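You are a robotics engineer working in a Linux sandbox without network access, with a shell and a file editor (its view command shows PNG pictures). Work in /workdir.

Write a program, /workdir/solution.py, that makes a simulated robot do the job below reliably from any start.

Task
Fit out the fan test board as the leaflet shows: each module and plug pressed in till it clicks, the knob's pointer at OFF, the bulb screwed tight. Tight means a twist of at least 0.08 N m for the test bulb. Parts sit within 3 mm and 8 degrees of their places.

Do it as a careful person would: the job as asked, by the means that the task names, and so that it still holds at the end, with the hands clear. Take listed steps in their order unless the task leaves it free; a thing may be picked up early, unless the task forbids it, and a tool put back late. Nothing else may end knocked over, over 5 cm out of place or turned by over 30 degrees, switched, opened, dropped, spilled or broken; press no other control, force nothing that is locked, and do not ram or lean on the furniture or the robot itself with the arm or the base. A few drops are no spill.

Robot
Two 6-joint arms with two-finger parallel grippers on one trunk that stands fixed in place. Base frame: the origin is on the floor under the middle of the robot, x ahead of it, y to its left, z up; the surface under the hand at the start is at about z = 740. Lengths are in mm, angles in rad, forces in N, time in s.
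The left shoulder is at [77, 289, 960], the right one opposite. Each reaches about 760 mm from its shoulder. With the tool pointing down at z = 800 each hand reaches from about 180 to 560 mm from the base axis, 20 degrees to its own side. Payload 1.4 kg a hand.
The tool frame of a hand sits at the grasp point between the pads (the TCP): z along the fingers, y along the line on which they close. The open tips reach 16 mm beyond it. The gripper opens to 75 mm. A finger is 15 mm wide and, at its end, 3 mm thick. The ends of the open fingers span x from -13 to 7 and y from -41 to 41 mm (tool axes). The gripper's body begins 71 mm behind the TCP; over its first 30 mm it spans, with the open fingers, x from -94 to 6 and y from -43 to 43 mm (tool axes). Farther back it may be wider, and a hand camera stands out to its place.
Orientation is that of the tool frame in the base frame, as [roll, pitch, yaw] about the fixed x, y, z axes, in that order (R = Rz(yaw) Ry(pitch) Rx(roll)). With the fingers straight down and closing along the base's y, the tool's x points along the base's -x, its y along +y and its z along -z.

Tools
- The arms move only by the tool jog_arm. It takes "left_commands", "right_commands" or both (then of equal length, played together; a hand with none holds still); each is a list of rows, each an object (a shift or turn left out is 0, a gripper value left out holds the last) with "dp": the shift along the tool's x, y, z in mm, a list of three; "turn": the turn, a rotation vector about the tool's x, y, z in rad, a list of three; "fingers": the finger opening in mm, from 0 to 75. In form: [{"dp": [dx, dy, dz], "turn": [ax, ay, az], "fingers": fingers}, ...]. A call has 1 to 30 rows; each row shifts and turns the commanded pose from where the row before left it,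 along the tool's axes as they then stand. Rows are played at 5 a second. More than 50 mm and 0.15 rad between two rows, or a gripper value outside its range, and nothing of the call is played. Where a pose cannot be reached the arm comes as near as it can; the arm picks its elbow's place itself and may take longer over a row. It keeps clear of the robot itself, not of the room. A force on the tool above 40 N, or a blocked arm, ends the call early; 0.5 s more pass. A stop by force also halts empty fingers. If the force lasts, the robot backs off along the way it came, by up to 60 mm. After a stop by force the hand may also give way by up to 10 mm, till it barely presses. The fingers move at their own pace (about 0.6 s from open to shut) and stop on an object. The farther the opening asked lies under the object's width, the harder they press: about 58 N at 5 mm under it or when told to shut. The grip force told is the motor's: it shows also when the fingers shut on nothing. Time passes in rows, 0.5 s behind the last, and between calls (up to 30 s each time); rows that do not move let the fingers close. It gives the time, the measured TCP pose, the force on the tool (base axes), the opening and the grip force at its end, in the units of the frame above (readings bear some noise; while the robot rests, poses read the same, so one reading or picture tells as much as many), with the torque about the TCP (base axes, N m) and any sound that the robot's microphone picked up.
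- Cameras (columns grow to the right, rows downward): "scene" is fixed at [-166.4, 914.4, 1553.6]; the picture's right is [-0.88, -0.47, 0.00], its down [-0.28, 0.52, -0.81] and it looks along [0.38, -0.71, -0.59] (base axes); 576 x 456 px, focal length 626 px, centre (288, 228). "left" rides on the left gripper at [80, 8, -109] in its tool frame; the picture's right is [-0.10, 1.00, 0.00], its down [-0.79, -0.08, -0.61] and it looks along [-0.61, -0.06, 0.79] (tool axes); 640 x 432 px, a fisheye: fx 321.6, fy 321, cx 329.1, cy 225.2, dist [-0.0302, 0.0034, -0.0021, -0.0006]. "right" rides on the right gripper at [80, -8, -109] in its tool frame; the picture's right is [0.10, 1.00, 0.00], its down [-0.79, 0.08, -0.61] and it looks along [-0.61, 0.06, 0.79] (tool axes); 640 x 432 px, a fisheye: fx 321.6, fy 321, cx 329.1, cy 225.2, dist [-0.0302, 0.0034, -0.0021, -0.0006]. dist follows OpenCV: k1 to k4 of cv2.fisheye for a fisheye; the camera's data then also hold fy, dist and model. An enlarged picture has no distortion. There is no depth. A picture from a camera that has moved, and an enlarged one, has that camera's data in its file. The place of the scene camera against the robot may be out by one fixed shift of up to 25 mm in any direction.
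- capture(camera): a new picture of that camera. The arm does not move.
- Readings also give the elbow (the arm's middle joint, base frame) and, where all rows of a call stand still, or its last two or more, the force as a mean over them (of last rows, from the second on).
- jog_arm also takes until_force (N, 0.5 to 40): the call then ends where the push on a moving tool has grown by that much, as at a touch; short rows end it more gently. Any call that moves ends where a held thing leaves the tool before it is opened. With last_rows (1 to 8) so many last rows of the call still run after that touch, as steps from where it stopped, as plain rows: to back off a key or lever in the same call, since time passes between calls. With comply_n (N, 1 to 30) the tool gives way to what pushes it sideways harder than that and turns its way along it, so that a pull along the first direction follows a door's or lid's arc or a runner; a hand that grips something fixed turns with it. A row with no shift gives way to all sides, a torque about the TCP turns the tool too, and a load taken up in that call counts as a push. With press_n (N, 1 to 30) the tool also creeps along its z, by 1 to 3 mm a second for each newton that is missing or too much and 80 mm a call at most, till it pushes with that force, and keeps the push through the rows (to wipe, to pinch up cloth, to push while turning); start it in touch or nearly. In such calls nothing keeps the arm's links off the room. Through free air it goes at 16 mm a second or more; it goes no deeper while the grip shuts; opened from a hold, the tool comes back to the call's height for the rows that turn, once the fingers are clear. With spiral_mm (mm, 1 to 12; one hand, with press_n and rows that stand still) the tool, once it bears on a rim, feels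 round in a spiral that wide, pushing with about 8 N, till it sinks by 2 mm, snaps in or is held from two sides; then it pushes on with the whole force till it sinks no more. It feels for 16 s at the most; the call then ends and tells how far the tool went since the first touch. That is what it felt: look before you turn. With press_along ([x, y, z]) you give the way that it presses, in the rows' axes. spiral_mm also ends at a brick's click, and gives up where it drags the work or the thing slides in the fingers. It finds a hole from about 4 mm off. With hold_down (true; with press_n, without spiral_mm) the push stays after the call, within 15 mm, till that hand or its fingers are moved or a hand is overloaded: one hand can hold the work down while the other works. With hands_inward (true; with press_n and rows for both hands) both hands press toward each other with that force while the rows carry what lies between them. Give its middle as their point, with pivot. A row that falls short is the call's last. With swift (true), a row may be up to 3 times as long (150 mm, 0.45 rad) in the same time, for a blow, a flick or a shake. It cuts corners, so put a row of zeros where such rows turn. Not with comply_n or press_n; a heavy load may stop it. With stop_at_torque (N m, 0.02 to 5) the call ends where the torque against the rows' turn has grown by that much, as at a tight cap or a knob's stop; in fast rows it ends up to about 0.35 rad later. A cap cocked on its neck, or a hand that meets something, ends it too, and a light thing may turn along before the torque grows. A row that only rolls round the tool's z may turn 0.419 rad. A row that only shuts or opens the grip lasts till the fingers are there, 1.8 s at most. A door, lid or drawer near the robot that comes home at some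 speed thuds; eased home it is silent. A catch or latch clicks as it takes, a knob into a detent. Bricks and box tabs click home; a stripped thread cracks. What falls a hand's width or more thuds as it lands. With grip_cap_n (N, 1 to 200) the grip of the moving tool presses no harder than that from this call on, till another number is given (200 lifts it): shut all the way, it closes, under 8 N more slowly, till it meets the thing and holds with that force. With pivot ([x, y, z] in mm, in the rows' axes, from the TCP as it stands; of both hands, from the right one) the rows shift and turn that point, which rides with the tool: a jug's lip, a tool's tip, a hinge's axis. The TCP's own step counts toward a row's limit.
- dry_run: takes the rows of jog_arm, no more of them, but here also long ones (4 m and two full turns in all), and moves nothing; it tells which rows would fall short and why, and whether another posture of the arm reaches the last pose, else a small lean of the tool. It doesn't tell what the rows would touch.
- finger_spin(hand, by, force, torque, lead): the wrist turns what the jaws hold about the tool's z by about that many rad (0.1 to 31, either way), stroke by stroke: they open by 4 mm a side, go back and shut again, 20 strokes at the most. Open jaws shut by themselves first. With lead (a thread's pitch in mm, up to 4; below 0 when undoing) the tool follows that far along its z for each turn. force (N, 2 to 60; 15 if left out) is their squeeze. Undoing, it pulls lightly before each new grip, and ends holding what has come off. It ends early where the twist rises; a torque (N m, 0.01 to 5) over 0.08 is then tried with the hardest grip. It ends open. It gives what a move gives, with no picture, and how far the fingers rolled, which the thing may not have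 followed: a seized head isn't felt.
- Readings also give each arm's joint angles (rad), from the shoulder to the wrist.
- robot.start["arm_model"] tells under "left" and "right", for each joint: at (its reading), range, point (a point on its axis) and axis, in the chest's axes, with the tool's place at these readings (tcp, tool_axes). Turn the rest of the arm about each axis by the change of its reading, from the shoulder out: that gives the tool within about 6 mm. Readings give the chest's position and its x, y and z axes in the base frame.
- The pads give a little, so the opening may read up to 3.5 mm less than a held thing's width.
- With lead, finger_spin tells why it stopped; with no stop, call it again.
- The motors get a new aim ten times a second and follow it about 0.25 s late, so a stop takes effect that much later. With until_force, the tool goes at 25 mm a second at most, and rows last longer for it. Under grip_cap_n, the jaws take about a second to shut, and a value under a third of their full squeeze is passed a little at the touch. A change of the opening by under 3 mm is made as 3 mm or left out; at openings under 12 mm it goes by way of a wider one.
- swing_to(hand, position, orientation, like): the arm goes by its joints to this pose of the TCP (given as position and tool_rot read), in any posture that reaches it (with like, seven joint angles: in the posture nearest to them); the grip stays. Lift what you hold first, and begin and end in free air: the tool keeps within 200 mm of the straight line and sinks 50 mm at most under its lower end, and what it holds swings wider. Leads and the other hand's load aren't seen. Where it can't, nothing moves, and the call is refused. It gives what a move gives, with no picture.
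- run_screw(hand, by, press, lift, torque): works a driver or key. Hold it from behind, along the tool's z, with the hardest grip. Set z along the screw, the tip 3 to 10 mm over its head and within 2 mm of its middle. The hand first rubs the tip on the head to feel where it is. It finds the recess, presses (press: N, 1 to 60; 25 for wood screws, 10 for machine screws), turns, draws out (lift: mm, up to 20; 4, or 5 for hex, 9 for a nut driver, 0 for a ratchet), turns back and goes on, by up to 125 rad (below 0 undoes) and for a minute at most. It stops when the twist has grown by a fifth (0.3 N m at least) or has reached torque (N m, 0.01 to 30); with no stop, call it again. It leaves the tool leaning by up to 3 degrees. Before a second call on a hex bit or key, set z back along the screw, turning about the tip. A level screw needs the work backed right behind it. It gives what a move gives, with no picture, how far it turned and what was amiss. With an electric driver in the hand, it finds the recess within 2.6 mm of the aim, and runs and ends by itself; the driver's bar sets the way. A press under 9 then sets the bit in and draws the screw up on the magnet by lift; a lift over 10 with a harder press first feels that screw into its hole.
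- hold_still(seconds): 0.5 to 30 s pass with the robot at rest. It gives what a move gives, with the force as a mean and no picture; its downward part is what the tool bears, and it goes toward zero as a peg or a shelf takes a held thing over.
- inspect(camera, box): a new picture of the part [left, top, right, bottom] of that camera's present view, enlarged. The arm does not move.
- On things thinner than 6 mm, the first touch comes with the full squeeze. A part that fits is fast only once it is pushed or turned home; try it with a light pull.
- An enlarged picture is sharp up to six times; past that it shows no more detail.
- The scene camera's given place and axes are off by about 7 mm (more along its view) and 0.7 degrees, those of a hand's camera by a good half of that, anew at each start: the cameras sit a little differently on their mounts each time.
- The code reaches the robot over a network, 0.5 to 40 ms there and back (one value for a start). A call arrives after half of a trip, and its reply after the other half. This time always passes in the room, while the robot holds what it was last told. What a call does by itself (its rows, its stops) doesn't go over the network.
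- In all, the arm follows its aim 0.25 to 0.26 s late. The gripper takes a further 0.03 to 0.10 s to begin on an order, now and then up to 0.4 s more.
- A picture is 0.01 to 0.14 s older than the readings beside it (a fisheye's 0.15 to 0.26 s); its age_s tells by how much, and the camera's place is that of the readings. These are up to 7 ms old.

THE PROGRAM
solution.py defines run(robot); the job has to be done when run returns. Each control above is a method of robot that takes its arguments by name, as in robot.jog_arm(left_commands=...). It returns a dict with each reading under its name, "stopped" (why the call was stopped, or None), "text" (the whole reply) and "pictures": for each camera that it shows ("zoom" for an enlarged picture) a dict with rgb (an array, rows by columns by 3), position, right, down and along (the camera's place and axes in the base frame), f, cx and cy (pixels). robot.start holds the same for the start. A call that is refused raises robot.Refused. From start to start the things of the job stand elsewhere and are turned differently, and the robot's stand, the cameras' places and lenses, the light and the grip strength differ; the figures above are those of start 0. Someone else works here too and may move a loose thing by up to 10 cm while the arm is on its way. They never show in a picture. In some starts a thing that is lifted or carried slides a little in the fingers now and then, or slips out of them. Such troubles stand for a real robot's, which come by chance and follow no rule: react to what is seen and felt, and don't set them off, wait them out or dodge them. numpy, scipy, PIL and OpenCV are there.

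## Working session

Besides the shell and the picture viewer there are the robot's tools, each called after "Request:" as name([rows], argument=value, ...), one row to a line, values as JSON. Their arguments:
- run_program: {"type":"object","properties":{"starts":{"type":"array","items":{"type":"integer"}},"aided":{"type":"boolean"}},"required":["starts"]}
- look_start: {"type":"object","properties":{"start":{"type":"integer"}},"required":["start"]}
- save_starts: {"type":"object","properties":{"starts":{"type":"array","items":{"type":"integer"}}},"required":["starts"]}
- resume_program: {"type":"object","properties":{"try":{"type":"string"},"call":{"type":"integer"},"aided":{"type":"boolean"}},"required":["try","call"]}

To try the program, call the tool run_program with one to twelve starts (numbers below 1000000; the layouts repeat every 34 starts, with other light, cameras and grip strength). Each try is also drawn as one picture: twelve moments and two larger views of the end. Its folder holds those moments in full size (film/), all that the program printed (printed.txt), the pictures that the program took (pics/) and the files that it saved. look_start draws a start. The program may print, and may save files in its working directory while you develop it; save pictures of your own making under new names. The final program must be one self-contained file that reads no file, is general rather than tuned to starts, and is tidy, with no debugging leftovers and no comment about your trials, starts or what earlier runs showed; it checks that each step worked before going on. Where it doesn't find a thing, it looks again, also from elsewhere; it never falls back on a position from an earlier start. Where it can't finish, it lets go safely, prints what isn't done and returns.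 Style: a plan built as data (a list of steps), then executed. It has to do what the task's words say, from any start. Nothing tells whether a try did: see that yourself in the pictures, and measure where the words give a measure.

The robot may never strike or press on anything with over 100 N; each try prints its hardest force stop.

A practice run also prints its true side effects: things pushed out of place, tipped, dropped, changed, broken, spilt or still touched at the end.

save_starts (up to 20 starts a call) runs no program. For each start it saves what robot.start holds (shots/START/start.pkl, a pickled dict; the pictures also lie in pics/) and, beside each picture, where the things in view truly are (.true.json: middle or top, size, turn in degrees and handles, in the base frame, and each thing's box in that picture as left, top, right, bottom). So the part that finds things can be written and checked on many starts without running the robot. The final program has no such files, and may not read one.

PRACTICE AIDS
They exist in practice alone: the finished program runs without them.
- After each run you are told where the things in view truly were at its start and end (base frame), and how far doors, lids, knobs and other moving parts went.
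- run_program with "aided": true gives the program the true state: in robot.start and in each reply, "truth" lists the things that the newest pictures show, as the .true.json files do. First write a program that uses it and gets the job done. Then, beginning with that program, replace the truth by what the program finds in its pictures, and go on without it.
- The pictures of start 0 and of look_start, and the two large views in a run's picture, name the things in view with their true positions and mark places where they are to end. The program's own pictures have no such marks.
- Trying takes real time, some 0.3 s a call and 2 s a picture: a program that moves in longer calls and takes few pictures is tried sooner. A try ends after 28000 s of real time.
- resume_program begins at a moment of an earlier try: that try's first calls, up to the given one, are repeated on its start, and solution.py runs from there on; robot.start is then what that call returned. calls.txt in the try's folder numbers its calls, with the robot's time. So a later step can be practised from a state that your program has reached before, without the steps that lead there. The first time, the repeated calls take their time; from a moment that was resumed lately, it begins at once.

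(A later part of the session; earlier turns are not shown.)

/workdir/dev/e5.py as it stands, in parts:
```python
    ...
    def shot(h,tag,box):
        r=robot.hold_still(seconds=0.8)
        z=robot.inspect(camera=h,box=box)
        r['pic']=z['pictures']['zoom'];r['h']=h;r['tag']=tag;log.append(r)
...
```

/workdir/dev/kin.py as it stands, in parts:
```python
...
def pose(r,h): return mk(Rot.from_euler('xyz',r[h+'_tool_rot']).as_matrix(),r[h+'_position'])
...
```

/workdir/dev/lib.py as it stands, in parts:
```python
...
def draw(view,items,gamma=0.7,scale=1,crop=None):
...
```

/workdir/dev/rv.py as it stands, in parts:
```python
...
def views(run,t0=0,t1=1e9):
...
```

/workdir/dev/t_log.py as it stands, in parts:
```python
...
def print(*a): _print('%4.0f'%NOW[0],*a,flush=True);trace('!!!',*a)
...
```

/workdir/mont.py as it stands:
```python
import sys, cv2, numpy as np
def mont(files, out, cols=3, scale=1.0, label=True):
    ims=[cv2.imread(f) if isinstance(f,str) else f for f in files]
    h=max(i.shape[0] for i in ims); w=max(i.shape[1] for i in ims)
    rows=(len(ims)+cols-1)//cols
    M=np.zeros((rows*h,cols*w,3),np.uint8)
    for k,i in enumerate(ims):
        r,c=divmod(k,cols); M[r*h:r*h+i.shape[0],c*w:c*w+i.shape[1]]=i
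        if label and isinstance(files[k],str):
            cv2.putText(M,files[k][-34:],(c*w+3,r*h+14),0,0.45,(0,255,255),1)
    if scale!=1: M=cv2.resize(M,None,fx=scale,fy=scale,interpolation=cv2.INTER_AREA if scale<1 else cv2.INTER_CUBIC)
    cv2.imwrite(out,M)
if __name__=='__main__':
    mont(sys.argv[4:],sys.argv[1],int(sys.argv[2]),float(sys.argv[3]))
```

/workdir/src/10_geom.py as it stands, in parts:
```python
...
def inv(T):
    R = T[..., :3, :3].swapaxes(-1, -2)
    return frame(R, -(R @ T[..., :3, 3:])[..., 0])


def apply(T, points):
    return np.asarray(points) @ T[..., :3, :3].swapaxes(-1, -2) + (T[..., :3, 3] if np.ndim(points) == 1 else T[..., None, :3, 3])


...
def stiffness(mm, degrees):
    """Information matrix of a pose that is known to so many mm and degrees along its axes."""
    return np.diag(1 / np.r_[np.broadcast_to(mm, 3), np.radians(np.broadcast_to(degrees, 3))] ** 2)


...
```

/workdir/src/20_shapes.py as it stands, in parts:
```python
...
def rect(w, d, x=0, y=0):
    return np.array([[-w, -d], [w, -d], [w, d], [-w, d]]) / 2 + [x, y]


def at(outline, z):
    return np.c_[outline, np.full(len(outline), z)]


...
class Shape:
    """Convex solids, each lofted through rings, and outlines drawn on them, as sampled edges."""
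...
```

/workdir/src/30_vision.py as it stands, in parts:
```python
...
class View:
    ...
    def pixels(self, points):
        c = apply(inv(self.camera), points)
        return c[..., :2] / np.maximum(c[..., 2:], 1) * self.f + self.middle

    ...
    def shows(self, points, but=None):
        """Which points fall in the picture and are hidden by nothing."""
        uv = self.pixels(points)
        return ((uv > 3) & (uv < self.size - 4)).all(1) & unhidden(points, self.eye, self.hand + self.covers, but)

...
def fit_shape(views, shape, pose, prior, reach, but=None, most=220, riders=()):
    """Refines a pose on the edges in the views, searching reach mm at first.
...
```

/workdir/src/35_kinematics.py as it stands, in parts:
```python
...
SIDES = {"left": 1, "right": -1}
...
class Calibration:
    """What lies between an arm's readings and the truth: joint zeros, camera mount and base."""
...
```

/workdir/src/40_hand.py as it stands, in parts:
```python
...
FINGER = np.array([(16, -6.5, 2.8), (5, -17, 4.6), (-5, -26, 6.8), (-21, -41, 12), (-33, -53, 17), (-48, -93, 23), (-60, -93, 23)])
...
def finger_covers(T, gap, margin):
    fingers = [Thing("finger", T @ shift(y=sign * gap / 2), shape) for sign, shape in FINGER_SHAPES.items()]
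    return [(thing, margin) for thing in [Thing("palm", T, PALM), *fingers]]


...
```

```bash
cd /workdir && cat src/70_sight.py src/75_hands.py; cat dev/f1.py; cat dev/t_log.py
```

```text
# ---------------------------------------------------------------- looking closely

def look(cell, arm, points):
    """A view of the points that knows what may hide them."""
    view, other = arm.shoot(points), cell.other(arm)
    view.covers = ([(t, 0.4) for t in cell.parts] + finger_covers(other.tool, other.gap, 3)
                   + [(t, -3.5 if t.kind in RACKS else -0.6) for t in cell.fixed if t.kind == "board" or t.kind in RACKS])
    return view


def surroundings(part, margin):
    return part.middle + grid([-1, 1], [-1, 1], [-1, 1]) * (0.6 * part.shape.radius + margin)


def stations(way, step):
    """Shifts from none up to way, about step apart."""
    return frame(p=np.linspace(0 * way, way, 1 + round(norm(way) / step)))


def register(cell, view, doubt):
    """Moves a view to where the board and its modules show it to be, and gives that motion."""
    def attempt(motion):
        view.move(motion)
        A = adjoint(inv(view.camera) @ cell.board)
        fit = fit_shape([view], BOARD, cell.board, A.T @ stiffness(1.5, 0.3) @ A, 3.5, box, 900, modules)
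        view.move(inv(motion))
        return fit.score, cell.board @ inv(fit.pose) @ motion

    box, modules = next(t for t in cell.fixed if t.kind == "board"), [t for t in cell.fitted if t.kind not in LOOSE]
    score, motion = max(map(attempt, stations(-doubt, 5)), key=lambda pair: pair[0])
    motion = motion if score > 0.35 else np.eye(4)
    trace("reg %.2f" % score, deg6(offset(view.camera, motion @ view.camera)))  #dev
    view.move(motion)
    return motion


def vantage(cell, arm, points, distances, liking, but=None):
    """Sets the arm's camera where it sees most of the points, if it can; liking rates the directions to look from."""
    target, other = points.mean(0), cell.other(arm)
    q = cell.outlooks(arm, target, distances)
    eyes = (arm.model.tool(q) @ arm.model.mount)[:, :3, 3]
    merit = liking(unit(eyes - target)) - norm(eyes - target) / 400 - 0.15 * abs(q - arm.q).max(1) - 0.6 * stretch(q)
    covers = finger_covers(other.tool, other.gap, 3) + [(t, 0.4) for t in cell.parts + cell.fixed if t.kind in (*SHAPES, "board")]
    centres, radii = cell.balls(other, other.q)
    for k in np.argsort(-merit)[:120]:
        free = (cdist(np.linspace(target, eyes[k], 12), centres[radii > 0]) - radii[radii > 0]).min() > 5
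        merit[k] += 2 * free * unhidden(points, eyes[k], covers, but).mean()
    for k in np.argsort(-merit)[:3]:
        with suppress(Trouble):
            cell.travel(arm, q[k], 0)
            trace("vantage %.2f" % merit[k], arm.hand, unit(eyes[k] - target), norm(eyes[k] - target).round())  #dev
            return True
    return False


def locate(cell, arm, part, way=np.zeros(3)):
    """Measures a part that lies in view, even if it has toppled or shifted, perhaps along way; one that isn't there is forgotten."""
    way = way + arm.doubt
    view = look(cell, arm, np.vstack([surroundings(part, 22), surroundings(part, 22) + way]))
    view.covers = [cover for cover in view.covers if cover[0] is not part]
    fit = max((best_lie(view, part.kind, start, 7) for start in stations(way, 8) @ part.pose), key=lambda fit: fit.score)
    for usual in (True, False):
        if fit.score < 0.6:
            floor = max(apply(part.pose, part.shape.corners)[:, 2].min(), TABLE)
            merit, _, other = recognise(view, [part.kind], view.pixels(part.middle + way / 2), floor, usual)
            trace("  again %.2f: %.2f %.2f" % (fit.score, merit, other.score if other else 0))  #dev
            if merit > 0.38 and other.score > 0.62:
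                fit = max(fit, best_lie(view, part.kind, other.pose, 3), key=lambda fit: fit.score)
    trace("locate %.2f shown %.2f" % (fit.score, fit.shown), deg6(offset(part.pose, fit.pose)))  #dev
    if fit.score < 0.45:
        cell.forget(part)
        raise Trouble(f"the {part.kind} isn't where it was")
    part.pose = fit.pose


def fit_held(arm, views, tool, turns=False):
    """Measures where the part sits in the fingers; with turns, also how it is turned.

    Edges of the board can pass for the part's, so it is taken to sit as it first did, unless it has clearly slid.
    """
    part, first = arm.part, arm.held if arm.first_held is None else arm.first_held
    A = adjoint(shift(z=-11) @ first)
    spread = np.linalg.inv(A.T @ stiffness((3, 0.8, 3), (1.2, 5, 1.2)) @ A)
    spread[5, 5] += 0.03 * (part.kind in ("knob", "capacitor"))
    prior = np.linalg.inv(spread)
    fit = fit_shape(views, part.shape, tool @ first, prior, 3.5, but=part)
    for least, slips in ((0.58, grid([-6, 0, 6], [0, 7], [-0.25, 0, 0.25])), (0.48, grid([-10, 0, 10], [-4, 4, 12], np.arange(-1.2, 1.3, 0.3)))):
        if fit.score < least:
            poses = tool @ shift(slips[:, 0], 0, slips[:, 1] + 11) @ frame(ry(slips[:, 2])) @ shift(z=-11) @ first
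            fit = max([fit] + [fit_shape(views, part.shape, pose, prior, 5, but=part, most=120) for pose in poses],
                      key=lambda other: other.score * min(other.shown + 0.6, 1) - 0.005 * norm(offset(other.pose, tool @ first) * np.repeat([1, 30], 3)))
    slid = arm.first_held is None or turns
    if not slid:
        steady = fit_shape(views, part.shape, tool @ first, 30 * prior, 1.2, but=part)
        slid = fit.score > steady.score + 0.08
        fit = fit if slid else steady
    if turns and part.kind in ROUND:
        fit = best_turn(views, part.kind, fit.pose, prior, part, 0.02)
    trace("held %.2f shown %.2f" % (fit.score, fit.shown), deg6(offset(arm.held, inv(tool) @ fit.pose)), "SLID" * (slid and arm.first_held is not None and not turns))  #dev
    if fit.score < 0.4:
        raise Trouble(f"the {part.kind} isn't seen in the fingers")
    arm.held, part.pose = inv(tool) @ fit.pose, fit.pose
    if slid:
        arm.first_held = arm.held


def check_held(cell, arm):
    fit_held(arm, [look(cell, arm, surroundings(arm.part, 15))], arm.tool)


def sight(cell, arm, watching):
    """Measures the held part against the board, and gives its pose in the frame of the tool as that reads."""
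    part = arm.part
    views = [look(cell, eye, surroundings(part, 45)) for eye in [arm, cell.other(arm)][:1 + watching]]
    tool = register(cell, views[0], arm.doubt) @ arm.tool
    part.pose = tool @ arm.held
    if watching:
        register(cell, views[1], cell.other(arm).doubt)
    fit_held(arm, views, tool, watching)
    return inv(arm.tool) @ part.pose


def watch(cell, arm):
    """Sets the other hand's camera where it sees the held part's foot from another side, if it can."""
    part = arm.part
    foot = part.shape.corners[part.shape.corners[:, 2] < 0.1]
    foot = apply(part.pose, foot[::1 + len(foot) // 8] - UP)
    own = unit(apply(arm.tool, arm.model.mount[:3, 3]) - foot.mean(0))
    return vantage(cell, cell.other(arm), np.vstack([foot, foot - 14 * UP * (part.pose[2, 3] > PLATE + 26)]), [190, 260, 340],
                   lambda rays: norm(np.cross(rays, own)) - 0.4 * abs(rays[:, 2] - 0.4))


def measure_seated(cell, arm, part, seat):
    """Measures a part that stands in its seat; gives its height over its goal, and the motion from true poses to the arm's readings."""
    view = look(cell, arm, surroundings(part, 45))
    motion, A, wobble = register(cell, view, arm.doubt), adjoint(shift(z=-10)), 6 if part.kind == "bulb" else 0.7
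    prior = A.T @ stiffness((0.4, 0.4, 4), (wobble, wobble, 1)) @ A
    goal, fit = nearest_twin(part, seat), Fit(None, 0, None, 0)
    for leans in ([0], [-0.12, 0, 0.12]):
        if fit.score < 0.58:
            x, y, z = grid(leans, leans, np.arange(0, 13, 3)).T
            starts = goal @ shift(z=z + 10) @ frame(rx(x * wobble / 6) @ ry(y * wobble / 6)) @ shift(z=-10)
            fit = max((fit_shape([view], part.shape, start, prior, 2.5, but=part, most=160) for start in starts),
                      key=lambda fit: fit.score - 0.012 * abs(fit.pose - part.pose)[2, 3])
    trace("in seat %.2f shown %.2f" % (fit.score, fit.shown), deg6(offset(goal, fit.pose)))  #dev
    if fit.score < 0.35:
        if not cell.holder(part):
            cell.forget(part)
        raise Trouble(f"the {part.kind} isn't seen in its seat")
    part.pose = fit.pose
    return (fit.pose - goal)[2, 3], inv(motion)


# ---------------------------------------------------------------- taking, handing over and laying down

def squeeze(part):
    return 25 if part.kind == "bulb" else 200


def opening(cell, arm, part, tool, width):
    """The opening at which the fingers have most room between a part and its neighbours."""
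    gaps = np.minimum(width + np.arange(4, 17, 2), 75)
    centres, radii = hand_balls(np.repeat(tool[None], len(gaps), 0), gaps, arm.side)
    room = clearance(centres[:, radii == 0] + 4 * UP, 0, cell.around(part), 9)
    return gaps[np.minimum(room, (gaps - width) / 2).argmax()]


def hover(cell, part, grip):
    """Brings a hand, open, to where it starts for a grip."""
    arm, tool = grip.arm, part.pose @ grip.tool
    cell.travel(arm, arm.reach(frame(p=45 * grip.back) @ tool), opening(cell, arm, part, tool, grip.width))


def straddle(arm, part, tool):
    """Gets the fingers round a part that is as wide as they open: one goes down first, and shoves the part against itself."""
    across, tips = tool[:3, 1], apply(tool, [0, 0, 14])
    lift = apply(part.pose, part.shape.corners)[:, 2].max() - apply(tool, FINGER_POINTS)[:, 2].min() - 0.5
    rolled = frame(turn(0.14 * np.cross(UP, across)), tips + lift * UP + 3.5 * across) @ frame(p=-tips) @ tool
    arm.glide(shift(z=14) @ rolled)
    arm.settle(shift(z=14) @ rolled, mm=(1, 1, 3), degrees=(1, 1, 2), tries=3)
    arm.glide(rolled, 35)
    arm.settle(rolled, mm=(1.5, 1.5, 1), degrees=(1, 1, 2), tries=3)
    trace("rolled", deg6(offset(rolled, arm.tool)))  #dev
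    arm.glide(frame(p=-8 * across) @ rolled, 20)
    trace("shoved", deg6(offset(frame(p=-8 * across) @ rolled, arm.tool)))  #dev
    part.pose = frame(p=-7 * across) @ part.pose
    arm.glide(frame(p=-7.5 * across) @ tool, 20)


def close_on(part, grip, force):
    """Goes in from where the hand hovers and grips the part."""
    arm, tool, wide = grip.arm, part.pose @ grip.tool, grip.arm.gap
    if grip.width > WIDE:
        straddle(arm, part, tool)
    else:
        near = frame(p=np.clip((arm.tool - tool)[:3, 3] @ grip.back, 0, 17) * grip.back) @ tool
        arm.glide(near)
        arm.settle(near, mm=max(0.15 * (wide - grip.width), 0.6) + 3 * abs(grip.back), degrees=(2, 2, 2), tries=3)
        arm.glide(tool, 35)
    short = arm.settle(part.pose @ grip.tool, mm=(1.3, 1.3, 1), degrees=(2.5, 2.5, 2.5), tries=3)
    trace("at grip", deg6(offset(part.pose @ grip.tool, arm.tool)), arm.gap, grip.width)  #dev
    if short > 4:
        raise Trouble(f"the fingers can't get round the {part.kind}")
    arm.grip(grip.width - 14, force)
    if not -5.5 < arm.gap - grip.width < 2.5:
        trace("gap", arm.gap)  #dev
        arm.grip(wide)
        raise Trouble(f"the fingers missed the {part.kind}")
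    astray = twist_of(inv(arm.tool) @ part.pose @ grip.tool) * [1, 0, 1, 0, 1, 0]
    arm.part, arm.held, arm.first_held, arm.pinched, arm.strikes = part, twist(astray) @ inv(grip.tool), None, arm.gap, 0


def carried_over(part, grip, before):
    """The same grip on a part that has been measured anew, if that has changed little but a round one's roll; else None."""
    roll = heading(part.pose[:3, :2].T @ before[:3, 0]) * (part.kind in ROUND)
    tool = frame(rz(roll)) @ grip.tool
    change = offset(before @ grip.tool, part.pose @ tool)
    reached = np.isfinite(grip.arm.model.joints(part.pose @ tool)).all()
    return grip._replace(tool=tool) if reached and norm(change[:3]) < 4 and norm(change[3:]) < 0.1 else None


def take(cell, part, grip, choose):
    """Hovers over a part and measures it till the grip, as choose renews it, suits where the part lies; then picks it up."""
    for looks in range(6):
        arm, tool, cell.tried = grip.arm, part.pose @ grip.tool, grip
        trace(part.kind, arm.hand, "cost %.1f" % grip.cost, desc(tool), "w%.0f" % grip.width, "" if grip.back is UP else "FETCH")  #dev
        cell.park(cell.other(arm))
        eye = apply(tool, arm.model.mount[:3, 3]) + 45 * grip.back
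        points = apply(part.pose, part.shape.points[part.shape.seen_from(apply(inv(part.pose), eye))[0][::5]])
        hidden = unhidden(points, eye, [(t, -1) for t in cell.around(part)]).mean() < 0.7
        if not (hidden and not looks and vantage(cell, arm, points, [220, 300], lambda rays: rays[:, 2], part)):
            hover(cell, part, grip)
            if hidden and looks or looks == 5:
                break
        before = part.pose
        locate(cell, arm, part)
        renewed = carried_over(part, grip, before) if looks else None
        grip = renewed or choose(grip)
        if grip.cost > FETCH + 1:
            raise Trouble(f"no grip on the {part.kind} as it lies")
        change = offset(arm.tool, frame(p=45 * grip.back) @ part.pose @ grip.tool)
        if grip.arm is arm and norm(change[:3]) < 12 and norm(change[3:]) < 0.2 and arm.gap > min(grip.width + 3, 73):
            break
    cell.tried = grip
    close_on(part, grip, squeeze(part))
    grip.arm.glide(frame(p=45 * grip.back) @ grip.arm.tool)
    check_held(cell, grip.arm)


def size_up(cell, arm, part, way=np.zeros(3)):
    """Measures a part from where it shows best, if the arm can get there; it may have shifted along way."""
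    points = apply(part.pose, part.shape.corners[::5])
    if vantage(cell, arm, np.vstack([points, points + way]), [220, 300], lambda rays: rays[:, 2], part):
        locate(cell, arm, part, way)


def shove(cell, part):
    """Pushes a part that no grip can take to where it is easier to get at."""
    arm = cell.arms[int(part.middle[1] < 0)]
    cell.park(cell.other(arm))
    size_up(cell, arm, part)
    push = best_push(cell, part)
    if push is None:
        raise Trouble(f"no way to take the {part.kind}")
    arm, bias = push.arm, np.zeros(3)
    cell.park(cell.other(arm))
    cell.travel(arm, arm.reach(shift(z=45) @ push.start), 0)
    for height in (15, 0):
        arm.glide(shift(z=height) @ push.start, 35)
        arm.settle(shift(z=height) @ push.start, mm=(1.5, 1.5, 2), degrees=(2, 2, 2), tries=3)
    trace("push from", deg6(offset(push.start, arm.tool)))  #dev
    for goal in stations(push.stroke, 7)[1:] @ push.start:
        arm.glide(frame(p=bias) @ goal, 25)
        bias = np.clip(bias + 0.6 * (goal - arm.tool)[:3, 3], -6, 6)
        trace("push", deg6(offset(goal, arm.tool)))  #dev
    arm.glide(shift(z=4) @ frame(p=-6 * unit(push.way)) @ arm.tool, 25)
    withdraw(arm)
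    size_up(cell, arm, part, push.way)


def release(cell, arm):
    part, arm.part = arm.part, None
    arm.grip(min(opening(cell, arm, part, arm.tool, arm.gap + 1.5), arm.gap + 11))


def withdraw(arm):
    """Lifts the hand, as nearly straight up along its pads as it can reach."""
    ways = [frame(p=up * way_up(arm.tool)) @ arm.tool @ shift(z=-back) for up, back in ((45, 0), (32, 0), (22, 15), (10, 30), (0, 35))]
    arm.glide(next((way for way in ways if np.isfinite(arm.model.joints(way)).all()), arm.tool))


def put_down(cell, arm, goal):
    """Sets the held part down at the pose goal and lets go."""
    part = arm.part
    cell.park(cell.other(arm))
    cell.travel(arm, arm.reach(shift(z=30) @ goal @ inv(arm.held)))
    check_held(cell, arm)
    arm.glide(shift(z=6) @ goal @ inv(arm.held))
    arm.settle(shift(z=6) @ goal, arm.held, mm=(2.5, 2.5, 3), degrees=(1, 1, 3), tries=2)
    for _ in range(3):
        height = part.pose[2, 3]
        arm.glide(shift(z=goal[2, 3] - 4 - height) @ arm.tool, 30)
        if height - part.pose[2, 3] < 1.5 or part.pose[2, 3] < goal[2, 3] + 0.3:
            break
    trace("put", deg6(offset(goal, part.pose)))  #dev
    pose = shift(*(part.pose - goal)[:2, 3]) @ goal
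    release(cell, arm)
    part.pose = pose
    cell.shun()
    withdraw(arm)


def hand_over(cell, giver, grip, pose):
    """Holds the part out at pose, where the other hand takes it with that grip."""
    part, taker = giver.part, grip.arm
    cell.park(taker)
    cell.travel(giver, giver.reach(pose @ inv(giver.held)))
    before = part.middle
    check_held(cell, giver)
    if norm(part.middle - before) > 2.5:
        return
    grip = grip._replace(back=-(part.pose @ grip.tool)[:3, 2])
    cell.travel(taker, taker.reach(part.pose @ grip.tool @ shift(z=-45)), grip.width + 9)
    view = look(cell, taker, surroundings(part, 20))
    fit = fit_shape([view], part.shape, part.pose, level_prior(part.shape, part.pose, 2, 1.5), 4, but=part)
    trace("offered %.2f shown %.2f" % (fit.score, fit.shown), deg6(offset(part.pose, fit.pose)), desc(giver.tool), desc(taker.tool))  #dev
    if fit.score < 0.45:
        fit_held(giver, [view], giver.tool)
        raise Trouble(f"the {part.kind} sits otherwise in the fingers")
    part.pose = fit.pose
    close_on(part, grip, squeeze(part))
    release(cell, giver)
    giver.glide(giver.tool @ shift(z=-45))
    cell.park(giver)
    check_held(cell, taker)


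from dev.rv import *
ims=[]
for run,t0,t1 in (('035_start22',1751,1751.9),('035_start22',1424,1425),('035_start20',1137,1139),('035_start20',1145,1146)):
    L,V=views(run,t0-.5,t1);v=V[0];m=v.shot
    T=v.camera@inv(Calibration(SIDES[m['hand']],L['errors'][m['hand']]).mount)
    cov=finger_covers(T,m['gap'],0);v.hand=[]
    im=draw(v,[(t.shape,t.pose) for t,_ in cov]);print(im.shape,m['gap']);ims.append(cv2.resize(im,(760,int(760*im.shape[0]/im.shape[1]))))
h=max(i.shape[0] for i in ims);ims=[np.pad(i,((0,h-i.shape[0]),(0,0),(0,0))) for i in ims]
cv2.imwrite('tmp/m.png',np.vstack([np.hstack(ims[:2]),np.hstack(ims[2:])]))


import pickle,time,os
np.set_printoptions(precision=1,suppress=True,linewidth=170)
LOG={'shots':[],'calls':[],'notes':[]}
def show6(T): return np.r_[T[:3,3],np.degrees(turn_of(T[:3,:3]))]
def deg6(x): return np.r_[x[:3],np.degrees(x[3:])]
_shoot=Arm.shoot;_note=Arm.note;TAG=[''];NOW=[0];_print=print;TRACE=open('trace.txt','w')
def trace(*a): _print('%4.0f'%NOW[0],*a,file=TRACE,flush=True)
def print(*a): _print('%4.0f'%NOW[0],*a,flush=True);trace('!!!',*a)
def desc(T):
    z=T[:3,2];return '%d@%d%s'%(np.degrees(np.arccos(min(1,-z[2]))),np.degrees(heading(z)) if z[2]>-.999 else np.degrees(heading(-T[:3,0])),'h' if T[2,0]>.05 else '')
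def shoot(arm,pts):
    v=_shoot(arm,pts);LOG['shots'].append(dict(hand=arm.hand,q=arm.q,gap=arm.gap,tag=TAG[0],f=v.f,cx=v.middle[0]+.5,cy=v.middle[1]+.5,time=NOW[0],call=len(LOG['calls']),camera=v.camera,white=arm.white,
        parts=[(t.kind,t.pose) for t in CELL[0].parts] if CELL else [],part=CELL[0].parts.index(arm.part) if arm.part else None));v.shot=LOG['shots'][-1];return v
_move=View.move
def move(v,m): _move(v,m);v.shot['camera']=v.camera
View.move=move
CELL=[];_init=Cell.__init__
def init(c,robot): _init(c,robot);CELL[:]=[c]
Cell.__init__=init
def note(arm,reply,idle=False):
    _note(arm,reply,idle);NOW[0]=reply['time_s']
    if reply.get('heard') and reply['heard']!='snap': trace('HEARD',reply['heard'])
    LOG['calls'].append(dict(hand=arm.hand,tag=TAG[0],cmd=arm.command,q=arm.q,reply={k:v for k,v in reply.items() if k not in('pictures','truth','text')}))
Arm.shoot=shoot;Arm.note=note
START=os.getcwd().split('start')[-1];_set_up=set_up;USE_CACHE=False
def set_up(c):
    f='/workdir/tmp/found%s.pkl'%START
    if USE_CACHE and os.path.exists(f):
        b,R,F,E,W=pickle.load(open(f,'rb'));c.board=b
        for a in c.arms:
            a.model=Calibration(a.side,E[a.hand]);a.anchor()
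            if isinstance(W,dict): a.white=W[a.hand]
        c.fixed=furniture(b)+[Thing(n,p,RACKS[n][1]) for n,p in R];c.parts=[Thing(n,p) for n,p in F]
    else:
        _set_up(c)
        pickle.dump((c.board,[(t.kind,t.pose) for t in c.fixed if t.kind in RACKS],[(t.kind,t.pose) for t in c.parts],{a.hand:a.model.errors for a in c.arms},{a.hand:a.white for a in c.arms}),open('found.pkl','wb'))
    LOG['errors']={a.hand:a.model.errors for a in c.arms};LOG['board']=c.board;LOG['racks']=[(t.kind,t.pose) for t in c.fixed if t.kind in RACKS]
_run=run
def run(robot):
    try: _run(robot)
    finally:
        import resource;c=CELL[0];LOG['errors']={a.hand:a.model.errors for a in c.arms};LOG['board']=c.board
        pickle.dump(LOG,open('log.pkl','wb'));print('cpu %.0f rss %d clicks %d'%(time.process_time(),resource.getrusage(0).ru_maxrss/1000,c.clicks))
```

```bash
cd /workdir && cat dev/rv.py && cat src/20_shapes.py && ls runs/035_start22 runs/035_start22/pics | head -30 && ls runs | wc -l && du -sh runs; df -h . | tail -1
```

```text
"""views of a logged run"""
from dev.lib import *
def views(run,t0=0,t1=1e9):
    run='/workdir/runs/'+run
    L=pickle.load(open(run+'/log.pkl','rb'));files=sorted(glob.glob(run+'/pics/*_zoom.png'),key=lambda f:int(f.split('/')[-1].split('_')[0]));out=[]
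    for m,f in zip(L['shots'],files):
        if t0<=m['time']<=t1:
            j=json.load(open(f[:-3]+'json'));j['rgb']=np.ascontiguousarray(cv2.imread(f)[...,::-1]);j.update(f=m['f'],cx=m['cx'],cy=m['cy'])
            T=m['camera']@inv(Calibration(SIDES[m['hand']],L['errors'][m['hand']]).mount) if 'errors' in L else np.eye(4)
            v=View(j,m['camera'],finger_covers(T,m['gap'],1.0),m['white']);v.shot=m;out.append(v)
    return L,out
def mosaic(views,board,z,low=(-300,-560),high=(380,560),step=1.1):
    X,Y=np.meshgrid(np.arange(high[0],low[0],-step),np.arange(high[1],low[1],-step),indexing='ij')
    P=np.stack([X+board[0,3],Y+board[1,3],np.full_like(X,z)],-1);best=np.zeros(X.shape);im=np.zeros(X.shape+(3,),np.uint8)
    for v in views:
        uv=v.pixels(P).astype(np.float32);w=unit(v.camera[:3,3]-P)[...,2]*((uv>1)&(uv<v.size-2)).all(-1)
        r=cv2.remap(v.rgb,uv,None,cv2.INTER_LINEAR);m=w>best;im[m]=r[m];best[m]=w[m]
    return np.ascontiguousarray(im[...,::-1])
def survey_views(run):
    L,V=views(run,0,400);V=[v for v in V if not v.shot['parts']];return L,V[19:] if len(V)>=36 else V[-18:]
if __name__=='__main__':
    L,V=survey_views(sys.argv[1]);print(len(V));cv2.imwrite('tmp/m.png',mosaic(V,L['board'],755))
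# ---------------------------------------------------------------- shapes

def circle(r, x=0, y=0, n=24):
    a = np.arange(n) * 2 * np.pi / n
    return np.c_[x + r * np.cos(a), y + r * np.sin(a)]


def rounded(corners, r, inset=0):
    """Outline of a counter-clockwise polygon with corners rounded to radius r."""
    corners = np.asarray(corners, float)
    along = unit(np.roll(corners, -1, 0) - corners)
    outward = np.c_[along[:, 1], -along[:, 0]]
    points = []
    for corner, a, b in zip(corners, np.roll(outward, 1, 0), outward):
        centre = corner - r * (a + b) / (1 + a @ b)
        points += [centre + (r - inset) * unit(a + t * (b - a)) for t in (0, 0.36, 0.64, 1)]
    return np.array(points)


def rect(w, d, x=0, y=0):
    return np.array([[-w, -d], [w, -d], [w, d], [-w, d]]) / 2 + [x, y]


def at(outline, z):
    return np.c_[outline, np.full(len(outline), z)]


def prism(outline, bottom, top):
    return [at(outline, bottom), at(outline, top)]


def lathe(profile, x=0, y=0, n=24):
    return [at(circle(r, x, y, n), z) for r, z in profile]


def pillow(corners, r, bottom, top, fillet):
    """A prism with rounded corners and filleted top and bottom edges."""
    steps = [(fillet * (1 - math.sin(a)), fillet * (1 - math.cos(a))) for a in np.linspace(0, np.pi / 2, 4)]
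    return ([at(rounded(corners, r, i), bottom + h) for i, h in steps]
            + [at(rounded(corners, r, i), top - h) for i, h in steps[::-1]])


class Shape:
    """Convex solids, each lofted through rings, and outlines drawn on them, as sampled edges."""

    def __init__(self, solids, marks=(), spacing=2.0):
        self.hulls, edges = [], []
        for rings in solids:
            a = np.array(rings, float)
            b = np.roll(a, -1, 1)
            sides = unit(np.cross(b[1:] - a[:-1], a[1:] - b[:-1]))
            ends = [sign * unit(np.cross(a[k], b[k]).sum(0)) for sign, k in ((-1, 0), (1, -1))]
            normals = np.vstack([sides.reshape(-1, 3), ends])
            self.hulls.append(np.c_[normals, (a.reshape(-1, 3) @ normals.T).max(0)])
            faces = np.concatenate([np.broadcast_to(ends[0], a[:1].shape), sides, np.broadcast_to(ends[1], a[:1].shape)])
            for p, q, m, n in ((a, b, faces[:-1], faces[1:]), (a[:-1], a[1:], sides, np.roll(sides, 1, 1))):
                edges.append(np.concatenate([p, q, m, n, (m * n).sum(-1, keepdims=True) < 0.78], -1).reshape(-1, 13))
        for ring, normal in marks:
            normal = np.broadcast_to(normal, ring.shape)
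            sides = np.c_[ring, np.roll(ring, -1, 0), normal, normal, np.ones(len(ring))]
            edges.append(sides if len(ring) > 2 else sides[:1])
        edges = np.vstack(edges)
        length = np.linalg.norm(edges[:, 3:6] - edges[:, :3], axis=1)
        count = np.ceil(length / spacing + 0.013).astype(int)
        owner = np.repeat(np.arange(len(edges)), count)
        t = ((np.arange(len(owner)) - (np.cumsum(count) - count)[owner] + 0.5) / count[owner])[:, None]
        edges = edges[owner]
        self.points = edges[:, :3] * (1 - t) + edges[:, 3:6] * t
        self.tangents = unit(edges[:, 3:6] - edges[:, :3])
        self.faces = edges[:, 6:9], edges[:, 9:12]
        self.sharp = edges[:, 12] > 0
        self.weights = (length / count)[owner]
        self.corners = np.vstack([np.vstack(rings) for rings in solids] or [ring for ring, _ in marks])
        self.low, self.high = self.corners.min(0), self.corners.max(0)
        self.centre = (self.low + self.high) / 2
        self.radius = norm(self.corners - self.centre).max()
        volumes = np.array([ConvexHull(np.vstack(rings)).volume for rings in solids])
        self.volume = volumes.sum()
        self.heart = sum(volume / self.volume * np.vstack(rings).mean(0) for volume, rings in zip(volumes, solids))

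    def hides(self, points, eye, margin):
        """Which points lie behind the shape, grown by margin, as seen from eye."""
        hidden = np.zeros(len(points), bool)
        for hull in self.hulls:
            near = points @ hull[:, :3].T - hull[:, 3] - margin
            step = near - (hull[:, :3] @ eye - hull[:, 3] - margin)
            t = near / np.where(abs(step) < 1e-9, 1e-9, step)
            hidden |= np.where(step > 0, t, 0).max(1, initial=0) < np.where(step > 0, 1, t).min(1, initial=1)
        return hidden

    def seen_from(self, eye):
        """Indices of the edge samples that show from eye, and which of them lie on the outline."""
        rays = eye - self.points
        a, b = ((face * rays).sum(1) > 0 for face in self.faces)
        index = np.flatnonzero((a != b) | (a & self.sharp))
        index = index[~self.hides(self.points[index], eye, -0.12)]
        return index, (a != b)[index]

    def distance(self, points):
        """A lower bound on each point's distance from the shape."""
        return np.concatenate([np.min([(batch @ hull[:, :3].T - hull[:, 3]).max(1) for hull in self.hulls], 0)
                               for batch in np.array_split(points, 1 + len(points) // 3000)])


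class Thing:
    """A part or a piece of furniture; pad is the room that is left round it beyond the usual."""

    def __init__(self, kind, pose, shape=None, pad=0.0):
        self.kind, self.pose, self.shape, self.pad = kind, pose, shape or SHAPES[kind], pad

    @property
    def middle(self):
        return apply(self.pose, self.shape.centre)


def unhidden(points, eye, covers, but=None):
    """Which points are hidden from eye by none of the covers: pairs of a thing and the margin round it."""
    good = np.ones(len(points), bool)
    for thing, margin in covers:
        if thing is not but:
            back, shape = inv(thing.pose), thing.shape
            local, origin = apply(back, points), apply(back, eye)
            rays = local - origin
            t = np.clip(rays @ (shape.centre - origin) / (rays * rays).sum(1), 0, 1)
            near = good & (norm(origin + t[:, None] * rays - shape.centre) < shape.radius + margin)
            if near.any():
                good[near] = ~shape.hides(local[near], origin, margin)
    return good


runs/035_start22:
calls.txt
film
film.png
found.pkl
log.pkl
pics
printed.txt
solution.py
trace.txt

runs/035_start22/pics:
000_left.json
000_left.png
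000_right.json
000_right.png
000_scene.json
000_scene.png
007_zoom.json
007_zoom.png
009_zoom.json
009_zoom.png
012_zoom.json
012_zoom.png
014_zoom.json
014_zoom.png
017_zoom.json
017_zoom.png
019_zoom.json
019_zoom.png
113
6.2G	runs
/dev/vda        252G  7.7G   74G  10% /
```

```bash
cd /workdir && cat > dev/f2.py <<'E'
from dev.rv import *
ims=[]
for run in ('035_start22','035_start20'):
    L,V=views(run,0,120)
    V=[v for v in V if v.shot['hand']=='right'][-9:]
    print([ (v.shot['gap'],round(v.f),v.size.tolist()) for v in V])
    for v in V[:6]:
        m=v.shot
        T=v.camera@inv(Calibration(SIDES[m['hand']]).mount)
        cov=finger_covers(T,m['gap'],0);v.hand=[]
        c=v.pixels(apply(T,[0,0,5])).astype(int)
        im=np.ascontiguousarray(v.rgb[...,::-1]);r=int(v.f*0.2)
        im=cv2.getRectSubPix(im,(2*r,2*r),(float(c[0]),float(c[1])));ims.append(cv2.resize(im,(330,330)))
cv2.imwrite('tmp/m.png',np.vstack([np.hstack(ims[k:k+4]) for k in (0,4,8)]))
E
python3 -m dev.f2
```

```text
[(0.0, 572, [640, 640]), (0.0, 529, [640, 640]), (0.0, 530, [640, 640]), (0.0, 532, [640, 640]), (0.0, 669, [640, 640]), (0.0, 572, [640, 640]), (0.0, 574, [640, 640]), (0.0, 567, [640, 640]), (0.0, 526, [640, 640])]
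[(0.0, 542, [640, 640]), (0.0, 572, [640, 640]), (0.0, 567, [640, 640]), (0.0, 524, [640, 640]), (0.0, 640, [640, 640]), (0.0, 567, [640, 640]), (0.0, 574, [640, 640]), (0.0, 564, [640, 640]), (0.0, 575, [640, 640])]
```

View /workdir/tmp/m.png

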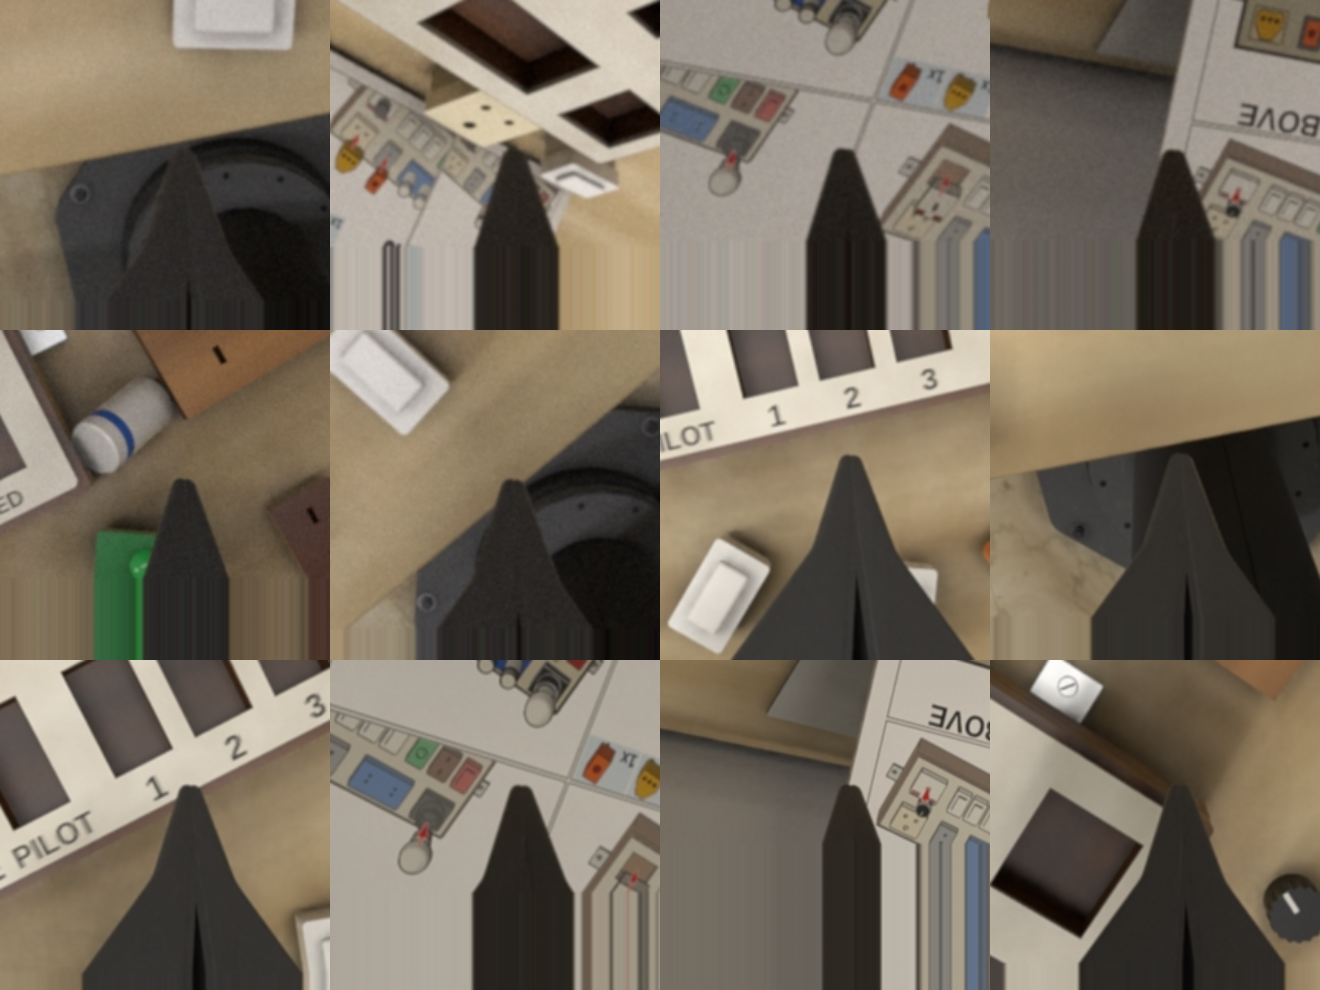

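```bash
cd /workdir && cat dev/lib.py | head -40; ls runs | tr '\n' ' '; cat > dev/f3.py <<'E'
from dev.rv import *
import os
def pair(gap,zmin=-22):
    F=FINGER[FINGER[:,0]>zmin]
    S=[]
    for sign in (-1,1):
        rings=[at(rect(6.5-back,thick,(6.5+back)/2,sign*(thick+gap)/2),z) for z,back,thick in F[::-1]]
        S+=[rings[k:k+2] for k in range(len(rings)-1)]
    return Shape(S,spacing=0.7)
ims=[]
for run in ('035_start20','035_start23'):
    L,V=views(run,300,1500)
    V=[v for v in V if v.shot['part'] is None and v.shot['gap']>25]
    k=0
    for v in V:
        m=v.shot;M=Calibration(SIDES[m['hand']],L['errors'][m['hand']]).mount
        v.hand=[];v.camera=M;v.eye=M[:3,3]
        if not v.shows(np.array([[6,m['gap']/2+8,-5],[6,-m['gap']/2-8,-5]])).all(): continue
        S=pair(m['gap']);f=fit_shape([v],S,np.eye(4),stiffness(3,.3),3)
        print(run,m['hand'],m['gap'],round(v.f),round(f.score,2),f.pose[:3,3].round(1))
        if k<3:
            im=draw(v,[(S,f.pose)]);c=v.pixels(np.array([0,0,3.]));r=int(v.f*.27)
            ims.append(cv2.resize(cv2.getRectSubPix(im,(2*r,r),(float(c[0]),float(c[1]))),(800,400)));k+=1
cv2.imwrite('tmp/m.png',np.vstack([np.hstack(ims[k:k+2]) for k in (0,2,4)]))
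E
python3 -m dev.f3
```

```text
import sys,glob,pickle,json,time,os
sys.path.insert(0,'/workdir'); sys.path.insert(0,'/workdir/dev')
for _f in sorted(glob.glob('/workdir/src/[0-9]*.py')):
    exec(compile(open(_f).read(),_f,'exec'))
from mont import mont
trace=print
def desc(T):
    z=T[:3,2];return '%d@%d%s'%(np.degrees(np.arccos(min(1,-z[2]))),np.degrees(heading(z)) if z[2]>-.999 else np.degrees(heading(-T[:3,0])),'h' if T[2,0]>.05 else '')
def deg6(x): return np.r_[x[:3],np.degrees(x[3:])]
np.set_printoptions(precision=2,suppress=True,linewidth=170)
def campose(p):
    u,_,v=np.linalg.svd(np.c_[p['right'],p['down'],p['along']]);return frame(u@v,p['position'])
def draw(view,items,gamma=0.7,scale=1,crop=None):
    im=(255*(view.rgb[...,::-1]/255.)**gamma).astype(np.uint8)
    if scale!=1: im=cv2.resize(im,None,fx=scale,fy=scale,interpolation=cv2.INTER_CUBIC)
    im=np.ascontiguousarray(im);allp=[]
    for it in items:
        shape,pose=it[:2];col=it[2] if len(it)>2 else (0,0,255)
        idx,_=shape.seen_from(apply(inv(pose),view.camera[:3,3]))
        P=apply(pose,shape.points[idx]);ok=view.shows(P,but=it[3] if len(it)>3 else None)
        uv=(view.pixels(P)+.5)*scale-.5;allp.append(uv)
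        for (u,v),o in zip(uv,ok):
            if o: cv2.circle(im,(int(round(u*8)),int(round(v*8))),6,col,-1,cv2.LINE_AA,3)
    if crop:
        uv=np.vstack(allp);c=(uv.min(0)+uv.max(0))/2;r=(uv.max(0)-uv.min(0)).max()*.6
        M=np.array([[crop/2/r,0,crop/2-c[0]*crop/2/r],[0,crop/2/r,crop/2-c[1]*crop/2/r]])
        im=cv2.warpAffine(im,M,(crop,crop),flags=cv2.INTER_AREA)
    return im
def show6(T): return np.r_[T[:3,3],np.degrees(turn_of(T[:3,:3]))]
def load_shots(run):
    L=pickle.load(open(run+'/log.pkl','rb'));files=sorted(glob.glob(run+'/pics/*_zoom.png'),key=lambda f:int(f.split('/')[-1].split('_')[0]))
    out=[]
    for m,f in zip(L['shots'],files):
        j=json.load(open(f[:-3]+'json'));j['rgb']=np.ascontiguousarray(cv2.imread(f)[...,::-1]);j.update(f=m['f'],cx=m['cx'],cy=m['cy'])
        out.append((Shot(j,m['hand'],m['q'],m['play'],m['gap']),m['tag']))
    return L,out
def mkview(models,s,covers=()):
    T=models[s.hand].tool(s.q)
    v=View(s.picture,T@models[s.hand].mount,finger_covers(T,s.gap,1.0),(1,1,1));v.covers=list(covers);return v
Shot=namedtuple("Shot","picture hand q play gap")
002_start0 003_start0 004_start0 004_start2 004_start5 005_start0 005_start2 006_start0 007_start0 008_start0 009_start0 009_start2 010_start15 010_start3 011_start0 011_start1 011_start10 011_start12 011_start14 011_start15 011_start18 011_start5 011_start6 011_start7 011_start8 011_start9 012_start0 013_start0 014_start6 014_start8 015_start8 016_start0 016_start8 017_start8 018_start8 019_start8 020_start0 020_start8 021_start7 021_start8 022_start14 022_start2 022_start3 022_start5 023_start3 024_start3 025_start5 026_start14 026_start3 027_start14 028_start0 028_start12 028_start14 028_start2 028_start5 028_start9 029_start9 030_start1 030_start10 030_start11 030_start13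 030_start15 030_start16 030_start17 030_start3 030_start4 030_start6 030_start7 030_start8 031_start1 031_start6 032_start0 032_start1 032_start11 032_start12 032_start17 032_start18 032_start19 032_start2 032_start5 032_start6 032_start7 032_start9 033_start17 034_start1 034_start17 034_start5 035_start20 035_start21 035_start22 035_start23 035_start24 035_start25 035_start26 035_start27 035_start28 035_start29 036_start12 036_start18 036_start19 036_start2 036_start21 036_start23 036_start24 036_start25 036_start5 036_start7 037_start12 037_start18 037_start19 037_start21 037_start24 037_start5 035_start20 left 59.8 800 0.28 [-0.5 -0.3  0.5]
035_start20 right 64.4 653 0.31 [-0.3  0.3 -2.7]
035_start20 left 41.9 896 0.29 [-0.7 -0.5  1.1]
035_start20 left 41.8 769 0.39 [-0.3 -0.2 -0.6]
035_start20 left 59.6 718 0.32 [-0.2 -0.4  0.4]
035_start20 left 59.8 695 0.35 [-0.5 -0.4  0.5]
035_start20 left 63.7 610 0.32 [-0.4 -0.2 -0.3]
035_start20 left 60.8 297 0.29 [-0.8 -0.5  0.5]
035_start20 left 58.3 216 0.32 [-0.6 -0.4  0.4]
035_start20 left 58.7 216 0.32 [-0.5 -0.2  0.1]
035_start20 left 58.7 216 0.32 [-0.4 -0.2 -0.4]
035_start20 left 58.7 216 0.32 [-0.5 -0.4  0.2]
035_start20 left 58.9 216 0.32 [-0.3 -0.3 -0.5]
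035_start20 left 58.3 216 0.33 [-0.2 -0.4 -0.8]
035_start20 left 58.7 216 0.34 [-0.2 -0.2 -0.9]
035_start20 left 58.1 216 0.32 [-0.3 -0.3 -0.5]
035_start20 left 58.3 216 0.31 [-0.3 -0.3 -0.3]
035_start20 left 58.5 216 0.32 [-0.3 -0.3 -0.3]
035_start20 left 58.5 216 0.32 [-0.2 -0.2 -0.6]
035_start20 right 57.8 990 0.3 [-0.6  0.3 -2. ]
035_start20 left 26.6 1050 0.44 [-0.8 -0.4  0.4]
035_start20 right 38.0 1043 0.37 [-0.7  0.6 -1.8]
035_start20 right 36.7 896 0.31 [-0.6  0.5 -1.7]
035_start20 left 32.0 829 0.35 [-0.7 -0.4  0.4]
035_start20 right 37.8 822 0.31 [-0.6  0.5 -1.8]
035_start20 right 54.0 954 0.26 [-0.5  0.4 -1.7]
035_start23 left 63.4 792 0.29 [-0.4  0.2 -1.3]
035_start23 right 64.3 696 0.28 [-0.2  0.1 -1.8]
035_start23 left 41.9 757 0.26 [-1.2 -0.2  0.4]
035_start23 left 59.8 874 0.35 [-0.6  0.2 -0.4]
035_start23 left 59.7 796 0.32 [-0.4  0.1 -1.2]
035_start23 right 41.9 785 0.35 [-0.8  0.2 -0.9]
035_start23 right 59.8 786 0.39 [-0.5  0.2 -1.5]
035_start23 right 60.1 886 0.31 [-0.5  0.2 -1.5]
035_start23 right 59.7 634 0.42 [-0.5  0.1 -1.6]
035_start23 left 59.2 269 0.31 [-0.7  0.4 -0.9]
035_start23 left 58.3 230 0.3 [-2.  -1.   2.7]
035_start23 left 58.0 232 0.27 [-1.7 -0.5  2.6]
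035_start23 left 58.3 234 0.3 [-2.2 -0.8  3.1]
035_start23 left 58.3 238 0.29 [-2.  -0.8  2.6]
035_start23 left 58.2 233 0.28 [-1.8 -0.6  1.8]
035_start23 left 60.1 276 0.31 [-0.4  0.3 -1.4]
035_start23 left 58.5 236 0.3 [-2.3 -1.   2.8]
035_start23 left 58.6 240 0.27 [-2.2 -0.7  2.6]
035_start23 left 58.6 236 0.28 [-1.7 -0.5  1.8]
035_start23 left 58.3 236 0.29 [-1.8 -1.   1.7]
035_start23 left 58.5 237 0.29 [-2.3 -0.8  3. ]
035_start23 left 60.4 270 0.29 [-0.8  0.4 -0.5]
035_start23 left 58.2 236 0.29 [-1.6 -0.6  1.4]
035_start23 left 58.3 236 0.28 [-1.9 -0.9  3. ]
035_start23 left 58.5 238 0.29 [-2.1 -0.7  3. ]
035_start23 right 45.8 1172 0.24 [-0.6  0.3 -0.3]
035_start23 left 26.6 940 0.41 [-1.1 -0.   0.3]
035_start23 right 37.9 1320 0.37 [-0.4  0.2 -1.2]
035_start23 left 54.3 714 0.32 [-0.4  0.2 -0.5]
035_start23 left 33.3 908 0.52 [-0.3  0.2 -1.3]
035_start23 right 36.0 811 0.38 [-0.4  0.2 -1.5]
```

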